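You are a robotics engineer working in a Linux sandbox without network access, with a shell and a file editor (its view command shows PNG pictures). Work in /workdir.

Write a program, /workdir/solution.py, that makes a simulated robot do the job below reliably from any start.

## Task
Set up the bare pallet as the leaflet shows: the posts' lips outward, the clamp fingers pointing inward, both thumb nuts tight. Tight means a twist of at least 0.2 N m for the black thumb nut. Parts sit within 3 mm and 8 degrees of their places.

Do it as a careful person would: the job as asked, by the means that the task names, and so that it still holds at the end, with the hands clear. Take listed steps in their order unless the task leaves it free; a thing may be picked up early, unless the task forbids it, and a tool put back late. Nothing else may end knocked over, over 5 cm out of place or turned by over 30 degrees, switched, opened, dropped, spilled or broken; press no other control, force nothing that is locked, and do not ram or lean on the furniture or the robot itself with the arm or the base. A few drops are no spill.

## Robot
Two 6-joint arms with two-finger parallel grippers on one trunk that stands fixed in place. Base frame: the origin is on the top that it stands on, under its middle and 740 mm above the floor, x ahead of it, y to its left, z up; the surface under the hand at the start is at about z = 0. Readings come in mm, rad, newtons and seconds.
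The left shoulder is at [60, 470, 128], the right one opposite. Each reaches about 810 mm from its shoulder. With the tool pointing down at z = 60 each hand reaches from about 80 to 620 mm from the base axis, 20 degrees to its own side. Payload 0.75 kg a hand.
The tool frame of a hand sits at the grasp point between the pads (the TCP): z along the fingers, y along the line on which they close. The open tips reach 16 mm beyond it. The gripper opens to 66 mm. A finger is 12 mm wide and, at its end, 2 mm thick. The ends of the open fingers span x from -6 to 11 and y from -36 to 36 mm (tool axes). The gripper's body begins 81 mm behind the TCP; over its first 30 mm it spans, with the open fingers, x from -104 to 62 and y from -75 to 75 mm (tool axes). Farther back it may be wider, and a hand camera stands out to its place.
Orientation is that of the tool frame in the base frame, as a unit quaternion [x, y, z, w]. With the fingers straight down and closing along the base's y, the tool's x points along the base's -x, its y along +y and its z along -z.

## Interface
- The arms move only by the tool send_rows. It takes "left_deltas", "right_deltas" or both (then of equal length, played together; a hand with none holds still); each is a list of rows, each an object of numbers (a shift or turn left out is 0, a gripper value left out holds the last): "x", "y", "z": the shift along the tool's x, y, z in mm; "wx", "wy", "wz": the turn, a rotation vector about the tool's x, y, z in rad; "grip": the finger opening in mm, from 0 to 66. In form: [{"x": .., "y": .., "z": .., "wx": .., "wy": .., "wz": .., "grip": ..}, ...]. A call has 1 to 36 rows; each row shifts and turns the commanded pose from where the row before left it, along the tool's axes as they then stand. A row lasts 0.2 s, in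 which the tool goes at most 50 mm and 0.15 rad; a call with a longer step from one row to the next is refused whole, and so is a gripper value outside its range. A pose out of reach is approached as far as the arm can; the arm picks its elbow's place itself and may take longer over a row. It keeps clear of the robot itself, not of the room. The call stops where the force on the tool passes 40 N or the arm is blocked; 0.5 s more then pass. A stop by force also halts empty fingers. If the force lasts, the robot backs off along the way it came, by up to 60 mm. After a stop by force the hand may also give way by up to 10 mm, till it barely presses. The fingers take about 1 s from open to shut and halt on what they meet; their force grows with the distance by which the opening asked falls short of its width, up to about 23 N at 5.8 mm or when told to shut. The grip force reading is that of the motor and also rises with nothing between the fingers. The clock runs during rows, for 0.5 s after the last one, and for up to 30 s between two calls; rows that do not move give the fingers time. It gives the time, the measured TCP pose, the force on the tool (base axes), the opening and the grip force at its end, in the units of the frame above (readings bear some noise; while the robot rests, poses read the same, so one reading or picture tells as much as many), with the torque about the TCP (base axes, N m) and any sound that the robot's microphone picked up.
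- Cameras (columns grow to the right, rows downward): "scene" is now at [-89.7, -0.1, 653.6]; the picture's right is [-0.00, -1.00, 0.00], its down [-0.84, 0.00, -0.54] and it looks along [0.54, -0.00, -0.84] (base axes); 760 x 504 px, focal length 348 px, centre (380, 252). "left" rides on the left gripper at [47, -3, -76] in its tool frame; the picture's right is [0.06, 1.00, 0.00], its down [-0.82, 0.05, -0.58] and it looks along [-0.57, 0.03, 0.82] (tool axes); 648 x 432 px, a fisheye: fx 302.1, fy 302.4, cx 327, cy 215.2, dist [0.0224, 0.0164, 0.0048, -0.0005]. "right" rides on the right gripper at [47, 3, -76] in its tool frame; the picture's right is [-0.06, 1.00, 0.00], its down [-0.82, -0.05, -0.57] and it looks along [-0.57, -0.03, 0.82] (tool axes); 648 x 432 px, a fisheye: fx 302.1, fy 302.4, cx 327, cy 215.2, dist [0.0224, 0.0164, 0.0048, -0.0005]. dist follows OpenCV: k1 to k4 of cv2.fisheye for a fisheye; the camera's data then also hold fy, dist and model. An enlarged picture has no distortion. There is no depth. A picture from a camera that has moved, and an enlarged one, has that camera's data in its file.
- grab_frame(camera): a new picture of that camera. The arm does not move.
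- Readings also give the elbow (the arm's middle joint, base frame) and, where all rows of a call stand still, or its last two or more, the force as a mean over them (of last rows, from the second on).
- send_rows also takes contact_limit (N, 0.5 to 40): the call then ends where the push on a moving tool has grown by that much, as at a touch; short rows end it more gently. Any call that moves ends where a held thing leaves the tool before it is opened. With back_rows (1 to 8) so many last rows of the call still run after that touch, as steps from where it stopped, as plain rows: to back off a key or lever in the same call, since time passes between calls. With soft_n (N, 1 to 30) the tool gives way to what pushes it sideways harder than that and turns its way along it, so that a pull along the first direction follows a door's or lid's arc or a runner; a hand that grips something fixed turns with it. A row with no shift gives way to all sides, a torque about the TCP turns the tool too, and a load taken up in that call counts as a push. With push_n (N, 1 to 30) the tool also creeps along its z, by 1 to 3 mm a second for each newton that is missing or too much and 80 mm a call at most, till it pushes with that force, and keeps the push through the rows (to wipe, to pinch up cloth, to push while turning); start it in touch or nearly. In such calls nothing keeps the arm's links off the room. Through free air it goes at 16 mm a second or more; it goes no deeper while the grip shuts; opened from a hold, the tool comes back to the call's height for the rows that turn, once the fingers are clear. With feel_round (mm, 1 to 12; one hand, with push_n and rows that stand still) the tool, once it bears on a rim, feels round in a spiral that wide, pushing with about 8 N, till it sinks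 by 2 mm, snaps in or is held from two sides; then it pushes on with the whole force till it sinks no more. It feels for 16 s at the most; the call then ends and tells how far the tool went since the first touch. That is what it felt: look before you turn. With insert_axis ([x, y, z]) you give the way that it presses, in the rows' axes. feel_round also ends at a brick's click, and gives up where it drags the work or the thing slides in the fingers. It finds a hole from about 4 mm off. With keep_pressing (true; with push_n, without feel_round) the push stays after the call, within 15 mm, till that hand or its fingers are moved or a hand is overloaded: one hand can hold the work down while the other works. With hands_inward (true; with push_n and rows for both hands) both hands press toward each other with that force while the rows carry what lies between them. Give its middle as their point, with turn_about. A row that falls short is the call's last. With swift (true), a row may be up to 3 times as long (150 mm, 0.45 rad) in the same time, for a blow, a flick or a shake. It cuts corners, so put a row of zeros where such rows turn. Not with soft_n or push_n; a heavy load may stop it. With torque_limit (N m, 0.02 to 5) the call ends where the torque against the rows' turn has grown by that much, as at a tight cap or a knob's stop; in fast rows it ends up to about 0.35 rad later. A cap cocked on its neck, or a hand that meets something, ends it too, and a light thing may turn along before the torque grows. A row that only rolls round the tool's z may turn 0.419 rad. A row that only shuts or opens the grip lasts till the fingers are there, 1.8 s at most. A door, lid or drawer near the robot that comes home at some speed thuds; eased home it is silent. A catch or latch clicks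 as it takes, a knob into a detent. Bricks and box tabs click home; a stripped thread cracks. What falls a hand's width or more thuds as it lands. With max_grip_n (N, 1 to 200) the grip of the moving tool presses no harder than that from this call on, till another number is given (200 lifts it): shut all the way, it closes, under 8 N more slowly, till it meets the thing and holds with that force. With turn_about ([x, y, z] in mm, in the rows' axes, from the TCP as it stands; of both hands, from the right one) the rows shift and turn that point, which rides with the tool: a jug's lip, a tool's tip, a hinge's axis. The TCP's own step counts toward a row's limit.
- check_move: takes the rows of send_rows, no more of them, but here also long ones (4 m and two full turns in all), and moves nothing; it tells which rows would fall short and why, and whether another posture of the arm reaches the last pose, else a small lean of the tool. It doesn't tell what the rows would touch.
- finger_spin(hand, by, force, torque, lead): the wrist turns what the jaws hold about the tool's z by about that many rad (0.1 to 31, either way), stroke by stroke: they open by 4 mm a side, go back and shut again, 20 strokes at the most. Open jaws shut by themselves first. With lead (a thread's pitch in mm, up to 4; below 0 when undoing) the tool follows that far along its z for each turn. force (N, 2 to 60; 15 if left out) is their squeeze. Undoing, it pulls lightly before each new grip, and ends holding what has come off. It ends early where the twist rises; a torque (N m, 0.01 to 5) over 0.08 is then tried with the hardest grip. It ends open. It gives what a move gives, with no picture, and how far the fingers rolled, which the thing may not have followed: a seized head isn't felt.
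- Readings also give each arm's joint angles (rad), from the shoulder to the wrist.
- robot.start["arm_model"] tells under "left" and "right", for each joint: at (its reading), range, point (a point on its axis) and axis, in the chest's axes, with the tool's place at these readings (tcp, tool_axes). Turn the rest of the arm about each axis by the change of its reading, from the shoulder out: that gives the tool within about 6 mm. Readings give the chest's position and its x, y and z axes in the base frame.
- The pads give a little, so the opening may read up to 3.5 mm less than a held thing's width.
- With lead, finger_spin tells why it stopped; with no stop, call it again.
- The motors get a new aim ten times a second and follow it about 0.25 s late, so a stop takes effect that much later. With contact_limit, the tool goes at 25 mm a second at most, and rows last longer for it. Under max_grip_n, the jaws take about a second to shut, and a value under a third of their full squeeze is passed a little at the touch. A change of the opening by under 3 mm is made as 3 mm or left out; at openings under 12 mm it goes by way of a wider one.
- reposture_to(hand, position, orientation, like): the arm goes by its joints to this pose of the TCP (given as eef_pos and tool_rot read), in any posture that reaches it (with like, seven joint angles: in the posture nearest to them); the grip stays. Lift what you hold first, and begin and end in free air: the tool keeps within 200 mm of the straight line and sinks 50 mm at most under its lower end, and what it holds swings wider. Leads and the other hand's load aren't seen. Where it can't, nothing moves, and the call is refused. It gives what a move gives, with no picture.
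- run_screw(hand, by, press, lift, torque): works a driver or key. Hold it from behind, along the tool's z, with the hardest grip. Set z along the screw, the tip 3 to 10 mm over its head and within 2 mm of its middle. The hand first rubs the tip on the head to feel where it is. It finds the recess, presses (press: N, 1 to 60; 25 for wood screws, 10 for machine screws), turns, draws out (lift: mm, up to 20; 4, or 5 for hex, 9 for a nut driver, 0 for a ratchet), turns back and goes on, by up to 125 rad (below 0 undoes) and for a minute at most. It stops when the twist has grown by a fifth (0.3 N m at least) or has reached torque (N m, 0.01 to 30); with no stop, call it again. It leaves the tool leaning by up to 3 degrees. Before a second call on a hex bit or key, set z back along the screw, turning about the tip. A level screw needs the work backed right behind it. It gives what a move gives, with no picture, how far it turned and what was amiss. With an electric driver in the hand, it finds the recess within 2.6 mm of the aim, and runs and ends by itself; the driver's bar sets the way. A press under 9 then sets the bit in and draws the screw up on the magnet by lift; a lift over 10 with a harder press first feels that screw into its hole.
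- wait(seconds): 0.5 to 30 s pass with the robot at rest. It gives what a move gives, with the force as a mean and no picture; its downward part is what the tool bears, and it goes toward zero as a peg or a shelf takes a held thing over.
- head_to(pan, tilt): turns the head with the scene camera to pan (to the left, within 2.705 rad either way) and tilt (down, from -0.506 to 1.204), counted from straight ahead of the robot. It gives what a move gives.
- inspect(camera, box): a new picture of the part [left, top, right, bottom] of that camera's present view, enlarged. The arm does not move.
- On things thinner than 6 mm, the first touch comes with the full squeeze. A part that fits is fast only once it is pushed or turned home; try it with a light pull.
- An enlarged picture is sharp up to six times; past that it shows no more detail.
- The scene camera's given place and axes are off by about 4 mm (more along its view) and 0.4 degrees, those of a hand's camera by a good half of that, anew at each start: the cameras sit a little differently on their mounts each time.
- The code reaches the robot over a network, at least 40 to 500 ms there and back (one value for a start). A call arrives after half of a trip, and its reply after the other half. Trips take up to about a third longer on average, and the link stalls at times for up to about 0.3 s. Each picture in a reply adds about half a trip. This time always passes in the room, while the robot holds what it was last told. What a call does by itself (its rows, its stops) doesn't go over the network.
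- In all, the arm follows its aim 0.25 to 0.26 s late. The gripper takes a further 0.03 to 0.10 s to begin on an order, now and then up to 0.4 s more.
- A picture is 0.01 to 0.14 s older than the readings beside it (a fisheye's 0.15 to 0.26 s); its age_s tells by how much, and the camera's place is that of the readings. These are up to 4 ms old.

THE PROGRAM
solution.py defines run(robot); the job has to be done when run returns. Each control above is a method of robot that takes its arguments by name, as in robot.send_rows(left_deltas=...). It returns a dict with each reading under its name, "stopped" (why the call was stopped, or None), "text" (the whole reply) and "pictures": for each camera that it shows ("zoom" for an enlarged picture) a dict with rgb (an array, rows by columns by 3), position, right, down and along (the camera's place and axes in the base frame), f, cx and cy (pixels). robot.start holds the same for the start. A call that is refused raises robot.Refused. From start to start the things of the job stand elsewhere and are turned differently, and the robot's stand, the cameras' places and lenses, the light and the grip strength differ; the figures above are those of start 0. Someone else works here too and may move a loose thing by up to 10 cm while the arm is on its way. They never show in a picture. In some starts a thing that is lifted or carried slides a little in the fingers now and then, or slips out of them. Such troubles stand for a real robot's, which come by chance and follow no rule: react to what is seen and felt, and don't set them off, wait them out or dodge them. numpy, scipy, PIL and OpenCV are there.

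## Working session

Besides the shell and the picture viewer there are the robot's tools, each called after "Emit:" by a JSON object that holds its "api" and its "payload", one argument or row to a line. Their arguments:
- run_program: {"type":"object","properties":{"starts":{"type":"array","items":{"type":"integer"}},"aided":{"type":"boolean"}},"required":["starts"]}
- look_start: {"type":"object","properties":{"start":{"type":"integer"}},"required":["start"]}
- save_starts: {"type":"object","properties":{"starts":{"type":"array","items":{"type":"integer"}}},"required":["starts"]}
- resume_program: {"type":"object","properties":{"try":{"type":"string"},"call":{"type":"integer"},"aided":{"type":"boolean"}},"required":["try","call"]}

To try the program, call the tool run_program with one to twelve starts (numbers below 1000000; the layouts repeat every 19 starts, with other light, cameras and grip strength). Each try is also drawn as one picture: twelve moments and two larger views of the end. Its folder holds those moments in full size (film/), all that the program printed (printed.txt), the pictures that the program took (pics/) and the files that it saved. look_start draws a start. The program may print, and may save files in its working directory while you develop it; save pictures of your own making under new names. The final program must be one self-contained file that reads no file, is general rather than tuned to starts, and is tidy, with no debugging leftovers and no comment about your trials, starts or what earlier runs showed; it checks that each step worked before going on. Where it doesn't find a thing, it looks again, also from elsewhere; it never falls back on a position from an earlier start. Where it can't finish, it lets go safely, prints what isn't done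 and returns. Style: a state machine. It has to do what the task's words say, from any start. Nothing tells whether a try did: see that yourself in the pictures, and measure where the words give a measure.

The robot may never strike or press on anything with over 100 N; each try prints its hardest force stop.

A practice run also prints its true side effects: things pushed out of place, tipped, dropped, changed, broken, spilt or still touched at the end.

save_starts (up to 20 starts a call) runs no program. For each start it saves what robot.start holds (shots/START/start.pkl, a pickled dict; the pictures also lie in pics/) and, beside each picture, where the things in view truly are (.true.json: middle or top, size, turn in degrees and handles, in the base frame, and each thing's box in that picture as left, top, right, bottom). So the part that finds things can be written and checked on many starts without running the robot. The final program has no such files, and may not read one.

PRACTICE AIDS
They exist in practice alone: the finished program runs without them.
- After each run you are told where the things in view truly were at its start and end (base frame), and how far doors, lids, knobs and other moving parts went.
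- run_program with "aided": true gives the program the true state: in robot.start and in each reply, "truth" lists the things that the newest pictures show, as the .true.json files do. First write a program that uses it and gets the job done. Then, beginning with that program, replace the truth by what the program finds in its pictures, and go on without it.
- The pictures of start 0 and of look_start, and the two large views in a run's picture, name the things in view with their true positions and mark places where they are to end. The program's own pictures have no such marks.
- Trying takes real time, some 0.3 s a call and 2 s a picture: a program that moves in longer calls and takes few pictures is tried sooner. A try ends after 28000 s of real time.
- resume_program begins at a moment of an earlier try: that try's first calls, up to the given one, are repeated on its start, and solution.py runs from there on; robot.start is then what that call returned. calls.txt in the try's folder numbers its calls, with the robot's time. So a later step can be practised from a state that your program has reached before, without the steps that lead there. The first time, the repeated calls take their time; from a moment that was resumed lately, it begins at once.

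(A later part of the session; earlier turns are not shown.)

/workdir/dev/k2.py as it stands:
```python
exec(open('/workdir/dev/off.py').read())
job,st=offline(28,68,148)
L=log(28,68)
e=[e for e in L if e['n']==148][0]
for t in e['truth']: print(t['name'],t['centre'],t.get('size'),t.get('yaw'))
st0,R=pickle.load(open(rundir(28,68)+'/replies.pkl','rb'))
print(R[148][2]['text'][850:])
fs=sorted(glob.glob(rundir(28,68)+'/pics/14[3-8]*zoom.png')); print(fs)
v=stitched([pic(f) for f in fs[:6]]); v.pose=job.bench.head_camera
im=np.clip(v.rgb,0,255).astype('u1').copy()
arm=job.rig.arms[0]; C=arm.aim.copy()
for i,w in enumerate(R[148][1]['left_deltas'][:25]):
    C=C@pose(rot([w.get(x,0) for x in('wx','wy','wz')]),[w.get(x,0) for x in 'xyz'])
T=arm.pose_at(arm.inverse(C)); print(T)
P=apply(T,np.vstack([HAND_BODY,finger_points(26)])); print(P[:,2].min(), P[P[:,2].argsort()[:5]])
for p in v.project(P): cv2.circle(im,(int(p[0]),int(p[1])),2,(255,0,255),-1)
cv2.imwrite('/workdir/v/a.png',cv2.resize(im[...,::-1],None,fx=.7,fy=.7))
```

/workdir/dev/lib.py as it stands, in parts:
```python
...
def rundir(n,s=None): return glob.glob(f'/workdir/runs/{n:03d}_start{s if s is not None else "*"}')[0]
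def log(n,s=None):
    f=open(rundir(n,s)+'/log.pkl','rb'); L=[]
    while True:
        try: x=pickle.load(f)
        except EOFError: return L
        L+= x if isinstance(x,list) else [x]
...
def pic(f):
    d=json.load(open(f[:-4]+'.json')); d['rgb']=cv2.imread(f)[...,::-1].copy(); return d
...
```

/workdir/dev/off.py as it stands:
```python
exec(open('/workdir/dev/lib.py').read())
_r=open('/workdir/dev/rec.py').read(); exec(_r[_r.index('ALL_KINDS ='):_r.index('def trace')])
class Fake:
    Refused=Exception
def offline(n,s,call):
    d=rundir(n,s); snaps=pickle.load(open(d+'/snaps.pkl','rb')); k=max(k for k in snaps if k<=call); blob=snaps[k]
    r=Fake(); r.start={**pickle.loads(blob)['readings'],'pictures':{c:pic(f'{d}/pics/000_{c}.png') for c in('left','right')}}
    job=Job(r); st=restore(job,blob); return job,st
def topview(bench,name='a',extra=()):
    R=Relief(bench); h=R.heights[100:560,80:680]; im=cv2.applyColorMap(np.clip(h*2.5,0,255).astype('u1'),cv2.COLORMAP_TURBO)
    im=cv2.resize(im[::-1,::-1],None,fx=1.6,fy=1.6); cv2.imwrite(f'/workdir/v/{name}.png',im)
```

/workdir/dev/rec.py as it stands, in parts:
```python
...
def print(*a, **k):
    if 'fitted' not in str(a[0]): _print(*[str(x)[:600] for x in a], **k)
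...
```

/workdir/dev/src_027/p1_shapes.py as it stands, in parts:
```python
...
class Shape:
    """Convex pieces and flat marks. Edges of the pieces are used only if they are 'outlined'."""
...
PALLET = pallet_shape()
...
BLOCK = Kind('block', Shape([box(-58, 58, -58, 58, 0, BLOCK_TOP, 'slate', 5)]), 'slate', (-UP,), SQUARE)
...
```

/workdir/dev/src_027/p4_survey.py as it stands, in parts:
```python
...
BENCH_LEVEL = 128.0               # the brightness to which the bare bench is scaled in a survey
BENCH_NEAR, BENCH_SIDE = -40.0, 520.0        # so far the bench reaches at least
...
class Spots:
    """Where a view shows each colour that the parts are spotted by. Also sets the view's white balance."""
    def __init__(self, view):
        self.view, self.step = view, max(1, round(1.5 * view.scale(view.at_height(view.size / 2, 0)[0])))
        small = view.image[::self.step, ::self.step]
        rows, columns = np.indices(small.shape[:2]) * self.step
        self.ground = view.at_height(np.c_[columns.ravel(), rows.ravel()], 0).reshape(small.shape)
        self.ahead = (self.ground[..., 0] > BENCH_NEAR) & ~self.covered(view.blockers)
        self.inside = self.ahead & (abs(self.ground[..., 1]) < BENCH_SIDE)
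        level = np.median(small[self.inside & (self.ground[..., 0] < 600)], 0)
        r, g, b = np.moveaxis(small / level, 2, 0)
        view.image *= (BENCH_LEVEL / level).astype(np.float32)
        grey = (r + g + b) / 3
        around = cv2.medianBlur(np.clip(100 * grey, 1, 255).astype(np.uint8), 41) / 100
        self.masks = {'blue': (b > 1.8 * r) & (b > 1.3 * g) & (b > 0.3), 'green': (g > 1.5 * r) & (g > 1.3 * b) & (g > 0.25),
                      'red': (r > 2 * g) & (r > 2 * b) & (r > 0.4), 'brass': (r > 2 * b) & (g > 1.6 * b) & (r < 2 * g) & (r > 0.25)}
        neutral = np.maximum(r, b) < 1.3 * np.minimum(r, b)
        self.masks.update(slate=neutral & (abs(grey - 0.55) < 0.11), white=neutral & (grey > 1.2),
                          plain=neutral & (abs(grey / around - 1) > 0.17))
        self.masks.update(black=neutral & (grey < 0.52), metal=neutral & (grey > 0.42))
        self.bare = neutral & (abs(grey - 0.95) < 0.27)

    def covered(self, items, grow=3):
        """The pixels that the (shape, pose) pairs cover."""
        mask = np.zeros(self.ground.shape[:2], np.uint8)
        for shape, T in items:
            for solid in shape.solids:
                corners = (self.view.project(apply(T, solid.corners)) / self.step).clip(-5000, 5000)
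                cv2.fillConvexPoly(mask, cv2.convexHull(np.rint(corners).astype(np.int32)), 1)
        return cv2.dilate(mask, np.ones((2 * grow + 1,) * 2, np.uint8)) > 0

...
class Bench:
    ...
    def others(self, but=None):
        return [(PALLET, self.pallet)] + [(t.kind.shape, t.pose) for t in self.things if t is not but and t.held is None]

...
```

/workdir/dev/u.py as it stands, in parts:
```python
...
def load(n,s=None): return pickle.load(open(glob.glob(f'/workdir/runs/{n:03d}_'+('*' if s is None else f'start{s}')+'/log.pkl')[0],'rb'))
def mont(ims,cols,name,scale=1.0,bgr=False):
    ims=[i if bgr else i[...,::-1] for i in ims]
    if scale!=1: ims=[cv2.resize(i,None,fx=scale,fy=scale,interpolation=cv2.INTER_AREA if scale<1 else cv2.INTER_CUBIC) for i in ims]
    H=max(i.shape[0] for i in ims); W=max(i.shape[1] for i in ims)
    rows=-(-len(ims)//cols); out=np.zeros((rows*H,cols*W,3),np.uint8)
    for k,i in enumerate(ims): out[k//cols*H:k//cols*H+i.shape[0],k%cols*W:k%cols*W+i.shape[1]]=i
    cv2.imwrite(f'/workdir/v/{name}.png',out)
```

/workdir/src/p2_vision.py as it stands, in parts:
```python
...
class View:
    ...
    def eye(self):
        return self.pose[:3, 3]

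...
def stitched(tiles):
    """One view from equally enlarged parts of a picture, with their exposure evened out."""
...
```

View /workdir/v/a.png

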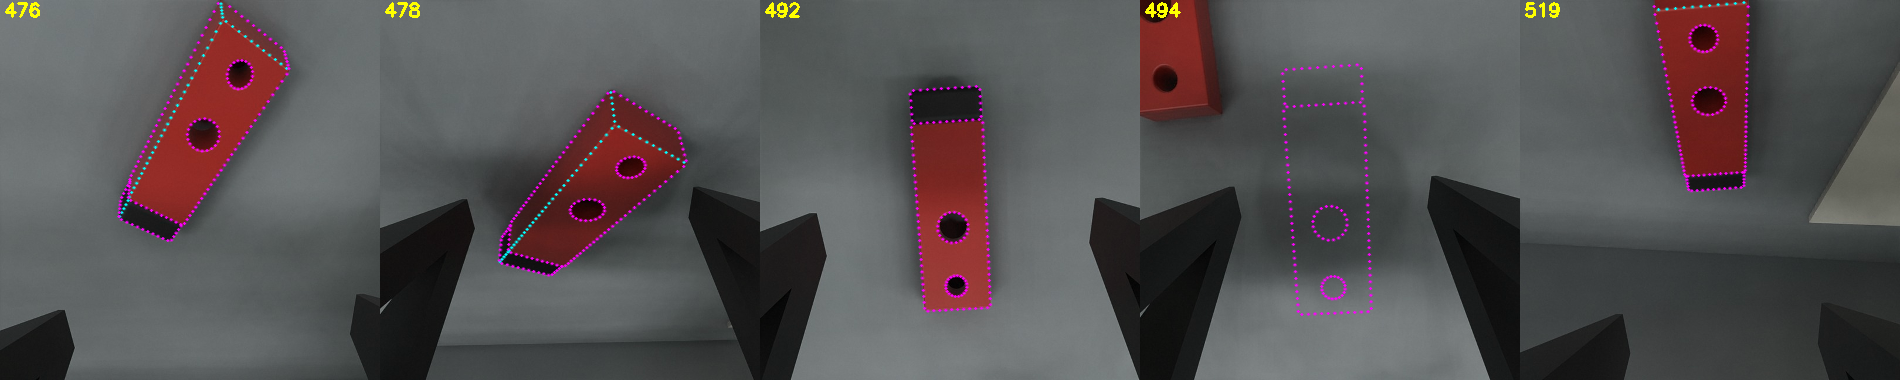

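```bash
cd /workdir/dev; ls ../runs/028_start68/pics | sed -n '1,400p' | awk -F_ '$1>=130 && $1<=160' | grep png | tr '\n' ' '; sed -i 's#fs=sorted(glob.glob(rundir(28,68)+./pics/14\[3-8\]\*zoom.png.)); print(fs)#fs=[f for f in sorted(glob.glob(rundir(28,68)+"/pics/*zoom.png")) if cv2.imread(f).shape[1]==760]; fs=fs[6*7:]; print(fs[:6])#' k2.py; python3 k2.py | tail -12
```

```text
132_right.png 134_zoom.png 135_right.png 137_zoom.png 142_right.png 143_zoom.png 145_zoom.png 146_zoom.png 147_zoom.png 148_zoom.png 149_zoom.png 150_zoom.png 154_zoom.png 156_zoom.png 159_zoom.png locating pin [244.0, 215.0, 38.0] [15.0, 15.0, 64.0] -96.0
spacer sleeve [191.0, -401.0, 18.0] [20.0, 20.0, 36.0] -83.0
clamp finger [71.0, -177.0, 6.0] [22.0, 69.0, 12.0] -106.0
spacer sleeve [230.0, -469.0, 18.0] [20.0, 20.0, 36.0] -145.0
clamp finger [528.0, -389.0, 6.0] [22.0, 69.0, 12.0] 104.0
black thumb nut [444.0, -190.0, 8.0] [28.0, 28.0, 15.0] 80.0
black thumb nut [470.0, -462.0, 8.0] [28.0, 28.0, 15.0] 97.0
pin block [217.0, 249.0, 11.0] [116.0, 116.0, 22.0] -96.0
post block [355.0, 205.0, 11.0] [116.0, 116.0, 22.0] -90.0
dest at 45 N
stopped in row 26 (left hand): the force on the tool passed its limit at 45 N (the readings are from after the stop); the commanded pose is now the measured one
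['/workdir/runs/028_start68/pics/1023_zoom.png', '/workdir/runs/028_start68/pics/1024_zoom.png', '/workdir/runs/028_start68/pics/1026_zoom.png', '/workdir/runs/028_start68/pics/1027_zoom.png', '/workdir/runs/028_start68/pics/1028_zoom.png', '/workdir/runs/028_start68/pics/1029_zoom.png']Traceback (most recent call last):
  File "/workdir/dev/k2.py", line 9, in <module>
    v=stitched([pic(f) for f in fs[:6]]); v.pose=job.bench.head_camera
  File "/workdir/src/p2_vision.py", line 76, in stitched
    seams = [(rgb[y:y + rows, x - 1], part[:, 0])] if x else []
              ~~~^^^^^^^^^^^^^^^^^^^
IndexError: index -1521 is out of bounds for axis 1 with size 1520
```

View /workdir/v/a.png

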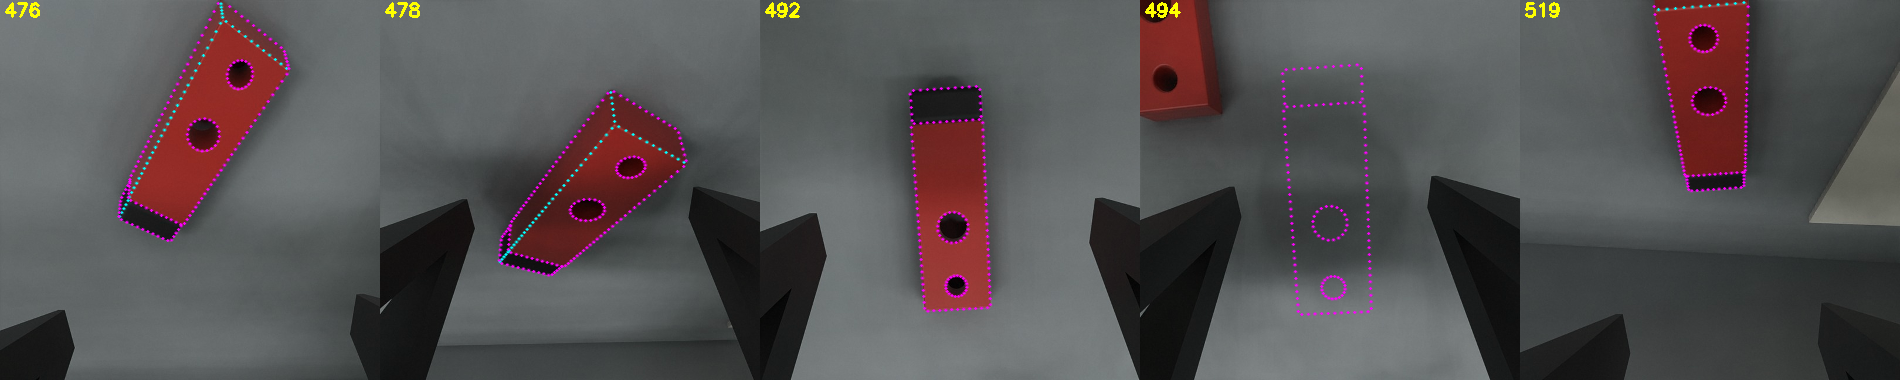

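```bash
cd /workdir/dev; python3 - <<'E'
s=open('k2.py').read()
import re
a=s.index('fs=['); b=s.index('\n',a)
s=s[:a]+'fs=[rundir(28,68)+"/pics/%d_zoom.png"%n for n in (145,146,147,148,149,150)]'+s[b:]
open('k2.py','w').write(s)
E
python3 k2.py | tail -12
```

```text
post block [355.0, 205.0, 11.0] [116.0, 116.0, 22.0] -90.0
dest at 45 N
stopped in row 26 (left hand): the force on the tool passed its limit at 45 N (the readings are from after the stop); the commanded pose is now the measured one
[[ -0.01   1.     0.01 519.45]
 [  0.65   0.01  -0.76   3.74]
 [ -0.76  -0.01  -0.65  48.77]
 [  0.     0.     0.     1.  ]]
31.310873000409423 [[534.13  -2.3   31.31]
 [533.23  -2.31  31.32]
 [532.33  -2.32  31.32]
 [506.54  -2.67  31.48]
 [505.64  -2.69  31.48]]
```

View /workdir/v/a.png

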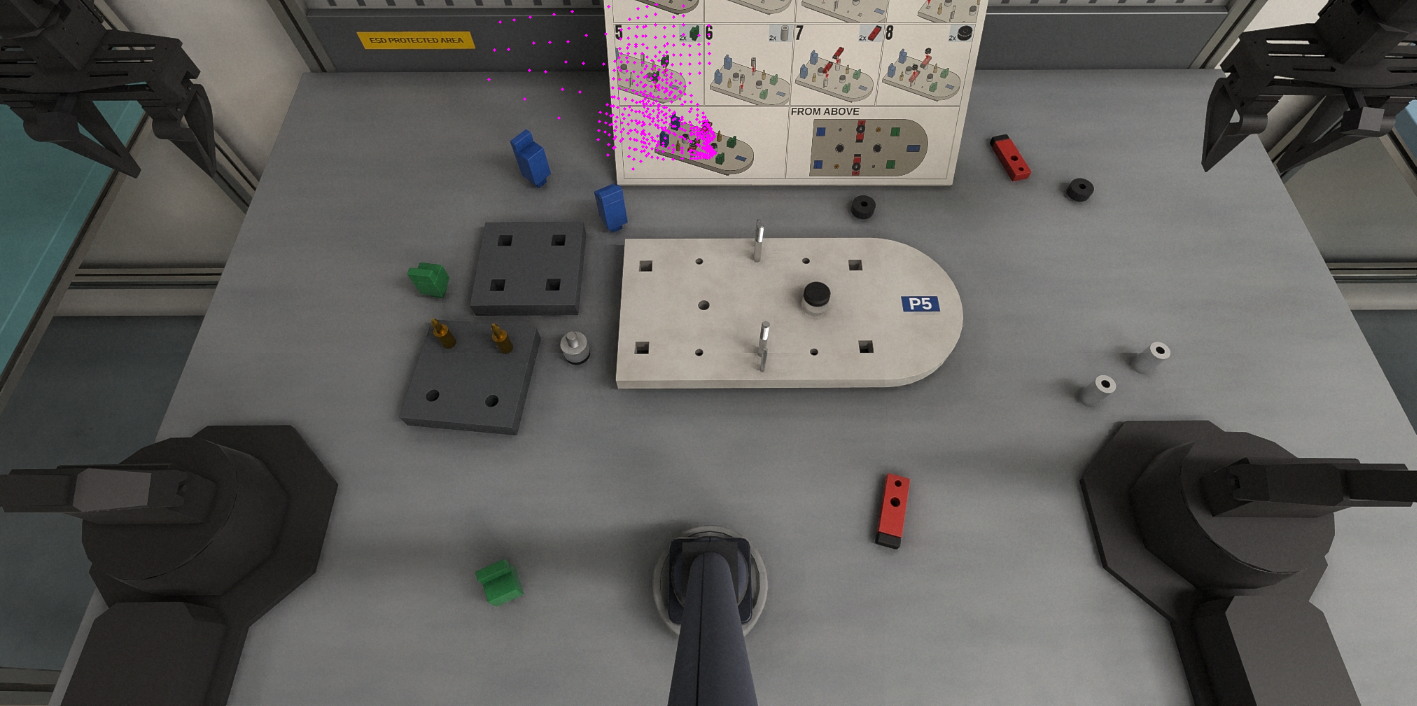

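```bash
cd /workdir/dev; cat > k3.py <<'E'
import glob,pickle,numpy as np,math
np.set_printoptions(precision=0,suppress=True,linewidth=200)
for d in sorted(glob.glob('/workdir/runs/02[2-9]_*')):
    try: S=pickle.load(open(d+'/snaps.pkl','rb'))
    except Exception as e: continue
    V=[]
    for k in sorted(S):
        b=pickle.loads(S[k])['bench']; L=b['leaflet']
        if b['pallet'] is None: continue
        v=(np.nan,)*3 if L is None else (L[0,3],L[1,3],math.degrees(math.atan2(L[1,0],L[0,0])))
        V.append((*v,b['wall'],*b['sides']))
    if not V: continue
    V=np.unique(np.array(V),axis=0); print(d[-12:],int(d.split('start')[1])%19,len(V),'min',np.nanmin(V,0),'max',np.nanmax(V,0),'nan',np.isnan(V[:,0]).sum())
E
python3 k3.py; ls ../shots/0/pics; python3 -c "
import json;d=json.load(open('/workdir/shots/11/pics/000_scene.true.json'));print(d.keys());print([ (t['name'],t['centre'],t.get('size'),t.get('yaw')) for t in d['things'] if 'post' not in t['name']][-8:])"
```

```text
000_left.json
000_left.png
000_left.true.json
000_right.json
000_right.png
000_right.true.json
000_scene.json
000_scene.png
000_scene.true.json
dict_keys(['time_s', 'things'])
[('locating pin', [244.0, 215.0, 38.0], [15.0, 15.0, 64.0], -96.0), ('spacer sleeve', [192.0, -401.0, 18.0], [20.0, 20.0, 36.0], -83.0), ('clamp finger', [71.0, -177.0, 6.0], [22.0, 69.0, 12.0], -106.0), ('spacer sleeve', [230.0, -469.0, 18.0], [20.0, 20.0, 36.0], -145.0), ('clamp finger', [528.0, -388.0, 6.0], [22.0, 69.0, 12.0], 104.0), ('black thumb nut', [444.0, -190.0, 8.0], [28.0, 28.0, 15.0], 80.0), ('black thumb nut', [470.0, -462.0, 8.0], [28.0, 28.0, 15.0], 97.0), ('bare pallet', [290.0, -90.0, 47.0], [370.0, 180.0, 94.0], -90.0)]Traceback (most recent call last):
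  File "/workdir/dev/k3.py", line 11, in <module>
    V.append((*v,b['wall'],*b['sides']))
                            ~^^^^^^^^^
KeyError: 'sides'
```

```bash
cd /workdir/dev; sed -i "s/\*b\['sides'\]/*b.get('sides',(0,0))/" k3.py; python3 k3.py
```

```text
/022_start19 0 19 min [559. -35.  -0. 793.   0.   0.] max [559. -35.  -0. 793.   0.   0.] nan 0
/022_start20 1 30 min [591. -22.  -0. 790.   0.   0.] max [591. -12.  -0. 790.   0.   0.] nan 0
/022_start21 2 23 min [534. -78.   0. 748.   0.   0.] max [534. -78.   0. 748.   0.   0.] nan 0
/022_start23 4 32 min [ 503. -115.   -9.  800.    0.    0.] max [570. 155.   3. 800.   0.   0.] nan 0
/022_start25 6 26 min [544. -45.   1. 751.   0.   0.] max [544. -44.   1. 751.   0.   0.] nan 0
/022_start28 9 27 min [ 551. -168.  -16.  811.    0.    0.] max [592.   5.  -2. 811.   0.   0.] nan 0
/023_start34 15 16 min [590. -75.   0. 810.   0.   0.] max [590. -75.   0. 810.   0.   0.] nan 0
/023_start37 18 48 min [574. -33.  -0. 801.   0.   0.] max [574. -32.  -0. 806.   0.   0.] nan 0
/023_start38 0 20 min [561. -34.   0. 795.   0.   0.] max [562. -34.   0. 800.   0.   0.] nan 0
/023_start40 2 34 min [539. -85.   0. 757.   0.   0.] max [539. -85.   0. 757.   0.   0.] nan 0
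/023_start42 4 20 min [563. 144.   3. 801.   0.   0.] max [564. 144.   3. 802.   0.   0.] nan 0
/023_start44 6 49 min [539. -53.   1. 745.   0.   0.] max [540. -51.   1. 750.   0.   0.] nan 0
/025_start43 5 22 min [583.   5.   0. 806.   0.   0.] max [583.   5.   0. 807.   0.   0.] nan 0
/025_start45 7 18 min [533.  66.   0. 744.   0.   0.] max [533.  76.   0. 749.   0.   0.] nan 0
/025_start46 8 18 min [598.  25.  -0. 794.   0.   0.] max [598.  25.  -0. 794.   0.   0.] nan 0
/025_start48 10 25 min [589. -14.  -1. 813.   0.   0.] max [590. -14.  -1. 813.   0.   0.] nan 0
/025_start49 11 19 min [ 490. -101.   -1.  700.    0.    0.] max [ 490. -101.   -1.  701.    0.    0.] nan 0
/025_start50 12 18 min [568.  43.   0. 798.   0.   0.] max [568.  44.   0. 803.   0.   0.] nan 0
/026_start39 1 32 min [601. -19.   0. 800.   0.   0.] max [601.  -5.   0. 800.   0.   0.] nan 0
/026_start41 3 19 min [489.   5.   0. 694.   0.   0.] max [489.   5.   0. 694.   0.   0.] nan 0
/026_start51 13 22 min [592.  -5.  -2. 803.   0.   0.] max [592.  -5.  -2. 803.   0.   0.] nan 0
/026_start52 14 37 min [590.  27.  -1. 797.   0.   0.] max [590.  32.  -1. 797.   0.   0.] nan 0
/026_start54 16 34 min [ 444. -265.  -23.  750.    0.    0.] max [ 504. -132.  -17.  750.    0.    0.] nan 0
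/026_start55 17 36 min [529. 113.  -1. 738.   0.   0.] max [529. 113.  -1. 743.   0.   0.] nan 0
/027_start60 3 20 min [ 492.   -5.    0.  696. -640.  670.] max [ 492.   -5.    1.  701. -640.  670.] nan 0
/027_start61 4 23 min [ 561.  146.    3.  796. -640.  670.] max [ 562.  146.    3.  796. -635.  675.] nan 0
/027_start70 13 23 min [ 593.    5.   -2.  803. -630.  675.] max [ 593.    6.   -2.  808. -630.  675.] nan 0
/027_start71 14 19 min [ 587.   35.    0.  799. -630.  680.] max [ 587.   36.    0.  804. -630.  680.] nan 0
/027_start73 16 20 min [ 461. -247.  -19.  745. -635.  675.] max [ 532.   15.   -1.  751. -635.  675.] nan 0
/027_start74 17 23 min [ 549.  105.   -1.  762. -590.  720.] max [ 549.  105.   -1.  762. -590.  720.] nan 0
/028_start62 5 15 min [ 569.   15.    0.  793. -630.  680.] max [ 569.   16.    0.  793. -630.  680.] nan 0
/028_start64 7 34 min [ 537.   25.   -1.  749. -585.  725.] max [ 539.   72.    0.  749. -585.  725.] nan 0
/028_start66 9 66 min [ 583.   13.   -3.  799. -630.  690.] max [ 592.   33.   -2.  799. -630.  730.] nan 0
/028_start67 10 23 min [ 579.   -4.   -1.  798. -630.  685.] max [ 579.   -4.   -1.  803. -630.  705.] nan 0
/028_start68 11 58 min [ 393. -324.  -37.  692. -520.  670.] max [ 488. -175.  -24.  707. -520.  740.] nan 0
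/028_start89 13 42 min [ 585.    5.   -2.  790. -635.  675.] max [ 586.    5.   -1.  800. -635.  680.] nan 0
```

```bash
cd /workdir/dev; cat >> off.py <<'E'
def all_panos(n,s):
    """(call number of last tile, files) of each coarse panorama"""
    fs=sorted(glob.glob(rundir(n,s)+'/pics/*zoom.json'),key=lambda f:int(os.path.basename(f).split('_')[0]))
    J=[(f[:-5]+'.png',json.load(open(f))) for f in fs]
    J=[(f,j) for f,j in J if abs(j['position'][2]-650)<60 and abs(j['position'][1])<60 and j['position'][0]<0 and j['f']<1100]
    return [[f for f,_ in J[i:i+6]] for i in range(0,len(J)-5,6)]
E
cat > k4.py <<'E'
exec(open('/workdir/dev/off.py').read())
ims=[]
for n,s,k in ((28,68,0),(26,54,0),(27,73,0),(22,28,0)):
    job,_=offline(n,s,60); b=job.bench
    P=all_panos(n,s); v=stitched([pic(f) for f in P[k]]); v.pose=b.head_camera
    sp=Spots(v); x,y=sp.ground[...,0],sp.ground[...,1]
    behind = ~sp.covered([(PALLET, b.pallet)]) & (x > b.pallet[0, 3]) & (x < b.wall)
    im=np.clip(v.image[::sp.step,::sp.step],0,255).astype('u1'); im[sp.masks['white']&behind]=(255,0,255)
    ims.append(im[:260]); print(len(P),im.shape)
mont(ims,2,'a',1.0)
E
python3 k4.py
```

```text
52 (504, 1012, 3)
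34 (504, 1012, 3)
21 (504, 1012, 3)
28 (504, 1012, 3)
```

View /workdir/v/a.png

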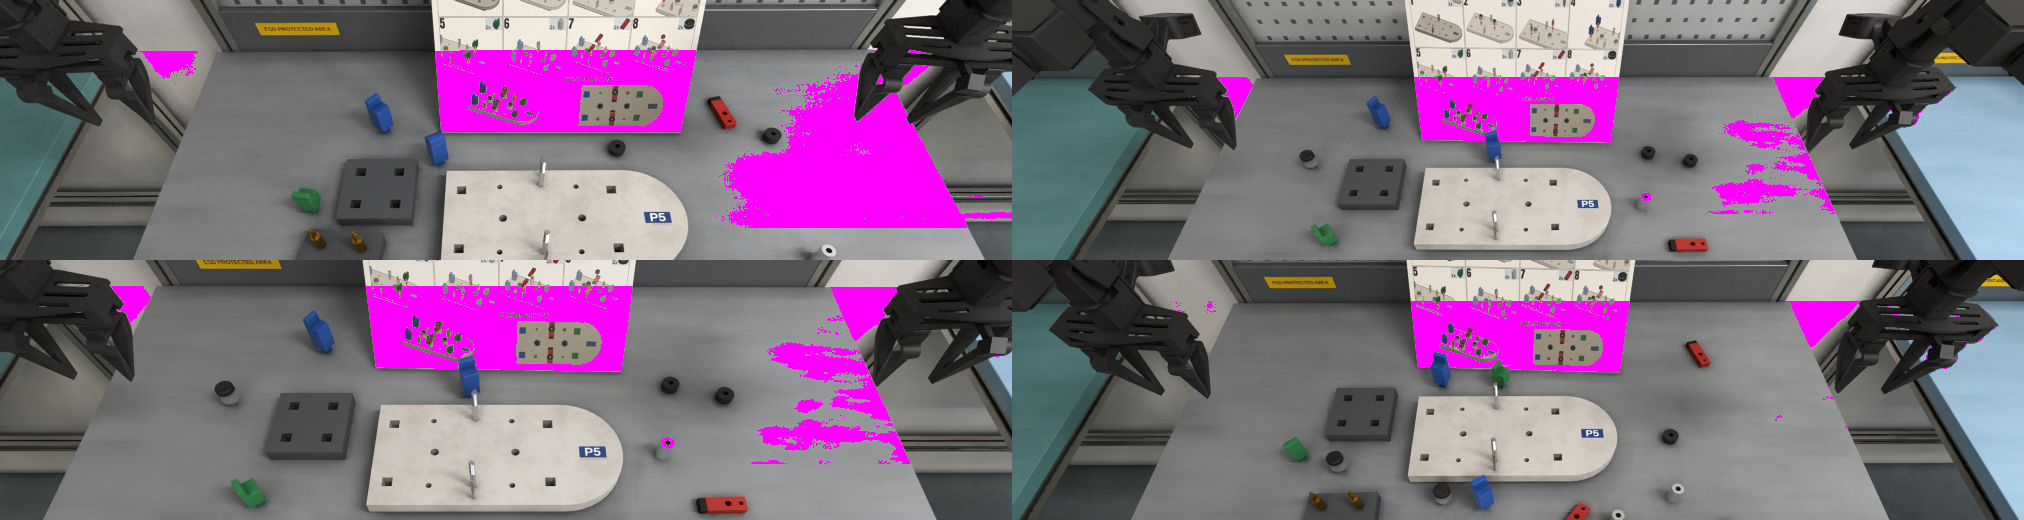

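```bash
cd /workdir/dev; cp -r ../src src_028; cat > k5.py <<'E'
exec(open('/workdir/dev/off.py').read())
out=[]
for d in sorted(glob.glob('/workdir/runs/0[12]*_start*')):
    n,s=int(os.path.basename(d)[:3]),int(d.split('start')[1])
    try: P=all_panos(n,s)
    except Exception as e: continue
    if not P or not os.path.exists(d+'/pics/000_left.png'): continue
    if int(os.path.basename(P[0][0]).split('_')[0])>20: continue
    if any(o[1]==s for o in out): continue
    out.append((n,s,P[0],P[-1]))
print(len(out),[(o[0],o[1]) for o in out]); pickle.dump(out,open('panos.pkl','wb'))
E
python3 k5.py; cat i2.py
```

```text
40 [(19, 19), (19, 20), (19, 21), (19, 22), (19, 23), (19, 24), (19, 25), (19, 26), (19, 27), (19, 28), (23, 34), (23, 37), (23, 38), (23, 40), (23, 42), (23, 44), (25, 43), (25, 45), (25, 46), (25, 48), (25, 49), (25, 50), (26, 39), (26, 41), (26, 51), (26, 52), (26, 54), (26, 55), (27, 60), (27, 61), (27, 70), (27, 71), (27, 73), (27, 74), (28, 62), (28, 64), (28, 66), (28, 67), (28, 68), (28, 89)]
import lib,sys
from lib import *
for s in range(19,29):
    try: v,_=panos(19,s)
    except Exception as e: print(s,'no',e); continue
    B=Bench([(60,470,128),(60,-470,128)]); lib.DEBUG=[]
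    t=time.time(); ok=B.survey(v); t=time.time()-t
    T=truth_of(s); off=np.median([th.middle-min(T,key=lambda t:norm(np.array(t['centre'])-th.middle))['centre'] for th in B.things],0)
    bad=[]
    for th in B.things:
        if th.kind is BLOCK: continue
        tt=min(T,key=lambda t:norm(np.array(t['centre'])-th.middle)); d=th.middle-tt['centre']-off; k=NAME.get(tt['name'],tt['name'])
        if k!=th.kind.name or norm(d)>6 or (th.pose[2,2]>.9)!=(not tt['tilt']): bad.append((th.kind.name,k,d.round(),round(th.pose[2,2],1)))
    print(s,ok,'%.1fs'%t,'wall',B.wall,'sides',B.sides,'missing',[k.name for k in (BLOCK,*PARTS) if B.missing(k)],bad)
```

```bash
cd /workdir/src; python3 - <<'E'
s=open('p4_survey.py').read()
old=s[s.index("        level = np.median(small[self.inside"):s.index("        grey = (r + g + b) / 3")]
new='''        bench = self.inside & (self.ground[..., 0] < 650)
        level = np.median(small[bench], 0)
        r, g, b = np.moveaxis(small / level, 2, 0) / self.lighting((small / level).mean(2), bench)
        view.image *= (BENCH_LEVEL / level).astype(np.float32)
'''
s=s.replace(old,new)
s=s.replace('''    def covered(self, items, grow=3):''','''    def lighting(self, grey, bench):
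        """How the brightness of the bare bench varies over the picture, as a smooth surface."""
        x, y = self.ground[..., 0].clip(BENCH_NEAR, 750) / 500, self.ground[..., 1].clip(-BENCH_SIDE - 100, BENCH_SIDE + 100) / 500
        terms = np.stack([x ** 0, x, y, x * x, x * y, y * y], -1)
        A, b = terms[bench][::13], np.log(grey[bench][::13].clip(0.01))
        factors = np.zeros(6)
        for tolerance in np.geomspace(0.3, 0.08, 12):
            weight = np.exp(-0.5 * ((b - A @ factors) / tolerance) ** 2)
            factors = np.linalg.solve(A.T @ (A * weight[:, None]) + np.eye(6), A.T @ (weight * b))
        return np.exp(terms @ factors).clip(0.6, 1.6)

    def covered(self, items, grow=3):''')
s=s.replace("        self.bare = neutral","        self.grey = grey  #DBG\n        self.bare = neutral")
open('p4_survey.py','w').write(s)
E
cd ../dev; cat > k6.py <<'E'
exec(open('/workdir/dev/off.py').read())
ims=[]
for n,s,P,Q in pickle.load(open('panos.pkl','rb'))[10:]:
    job,_=offline(n,s,60); b=job.bench
    v=stitched([pic(f) for f in P]); v.pose=b.head_camera
    sp=Spots(v); x,y=sp.ground[...,0],sp.ground[...,1]
    top=sp.covered([(Shape(PALLET.solids[:1]),b.pallet)],0); top=cv2.erode(top.astype('u1'),np.ones((25,25),'u1'))>0
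    blk=sp.covered([(t.kind.shape,t.pose) for t in b.things if t.kind is BLOCK],0); blk=cv2.erode(blk.astype('u1'),np.ones((15,15),'u1'))>0
    free=sp.inside&(x<b.wall-20)&~sp.covered(b.robot+b.others(),12)&(x<450)
    g=sp.grey
    print(s,'pallet',np.percentile(g[top],[10,50]),'block',np.percentile(g[blk],[15,50,90]),'bench',np.percentile(g[free],[1,10,90,99,99.9]))
    if s in (68,54,73,44): ims.append(cv2.applyColorMap(np.clip(g*128,0,255).astype('u1'),cv2.COLORMAP_TURBO)[...,::-1])
mont(ims,2,'a',.9)
E
python3 k6.py
```

```text
34 pallet [1.39 1.49] block [0.55 0.64 0.66] bench [0.82 0.93 1.06 1.08 1.09]
37 pallet [1.45 1.53] block [0.58 0.65 0.66] bench [0.86 0.95 1.05 1.07 1.08]
38 pallet [1.46 1.54] block [0.55 0.62 0.64] bench [0.89 0.96 1.06 1.09 1.1 ]
40 pallet [1.46 1.55] block [0.59 0.65 0.67] bench [0.84 0.95 1.06 1.09 1.1 ]
42 pallet [1.45 1.54] block [0.5  0.62 0.64] bench [0.89 0.96 1.06 1.08 1.1 ]
44 pallet [1.47 1.55] block [0.54 0.62 0.65] bench [0.83 0.95 1.06 1.09 1.1 ]
43 pallet [1.44 1.52] block [0.54 0.6  0.62] bench [0.87 0.95 1.05 1.08 1.1 ]
45 pallet [1.4  1.53] block [0.57 0.62 0.64] bench [0.86 0.96 1.06 1.08 1.1 ]
46 pallet [1.45 1.55] block [0.55 0.63 0.64] bench [0.85 0.94 1.06 1.08 1.1 ]
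48 pallet [1.44 1.52] block [0.54 0.62 0.64] bench [0.84 0.94 1.06 1.08 1.09]
49 pallet [1.43 1.52] block [0.58 0.64 0.67] bench [0.83 0.96 1.06 1.09 1.1 ]
50 pallet [1.46 1.55] block [0.54 0.62 0.64] bench [0.83 0.94 1.06 1.09 1.1 ]
39 pallet [1.46 1.55] block [0.53 0.61 0.64] bench [0.86 0.95 1.06 1.09 1.11]
41 pallet [1.45 1.54] block [0.56 0.63 0.66] bench [0.81 0.96 1.06 1.09 1.12]
51 pallet [1.43 1.51] block [0.54 0.62 0.64] bench [0.86 0.94 1.06 1.08 1.1 ]
52 pallet [1.5  1.59] block [0.55 0.62 0.65] bench [0.86 0.94 1.07 1.1  1.13]
54 pallet [1.5  1.61] block [0.56 0.64 0.66] bench [0.76 0.92 1.07 1.11 1.14]
55 pallet [1.45 1.55] block [0.57 0.61 0.65] bench [0.85 0.95 1.07 1.09 1.12]
60 pallet [1.47 1.56] block [0.57 0.64 0.66] bench [0.82 0.95 1.06 1.1  1.13]
61 pallet [1.46 1.55] block [0.52 0.63 0.65] bench [0.85 0.94 1.06 1.09 1.11]
70 pallet [1.4  1.47] block [0.57 0.63 0.65] bench [0.85 0.95 1.06 1.08 1.1 ]
71 pallet [1.44 1.53] block [0.56 0.62 0.64] bench [0.82 0.93 1.06 1.09 1.1 ]
73 pallet [1.48 1.58] block [0.55 0.64 0.66] bench [0.71 0.9  1.06 1.1  1.12]
74 pallet [1.46 1.55] block [0.57 0.62 0.65] bench [0.85 0.95 1.06 1.09 1.11]
62 pallet [1.43 1.52] block [0.55 0.6  0.62] bench [0.88 0.95 1.06 1.09 1.1 ]
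64 pallet [1.43 1.54] block [0.57 0.63 0.65] bench [0.84 0.95 1.06 1.1  1.11]
66 pallet [1.43 1.56] block [0.56 0.62 0.64] bench [0.76 0.91 1.06 1.1  1.13]
67 pallet [1.42 1.51] block [0.56 0.62 0.64] bench [0.74 0.92 1.05 1.07 1.09]
68 pallet [1.43 1.54] block [0.55 0.63 0.66] bench [0.73 0.9  1.06 1.11 1.18]
89 pallet [1.43 1.51] block [0.56 0.62 0.64] bench [0.88 0.95 1.06 1.09 1.1 ]
```

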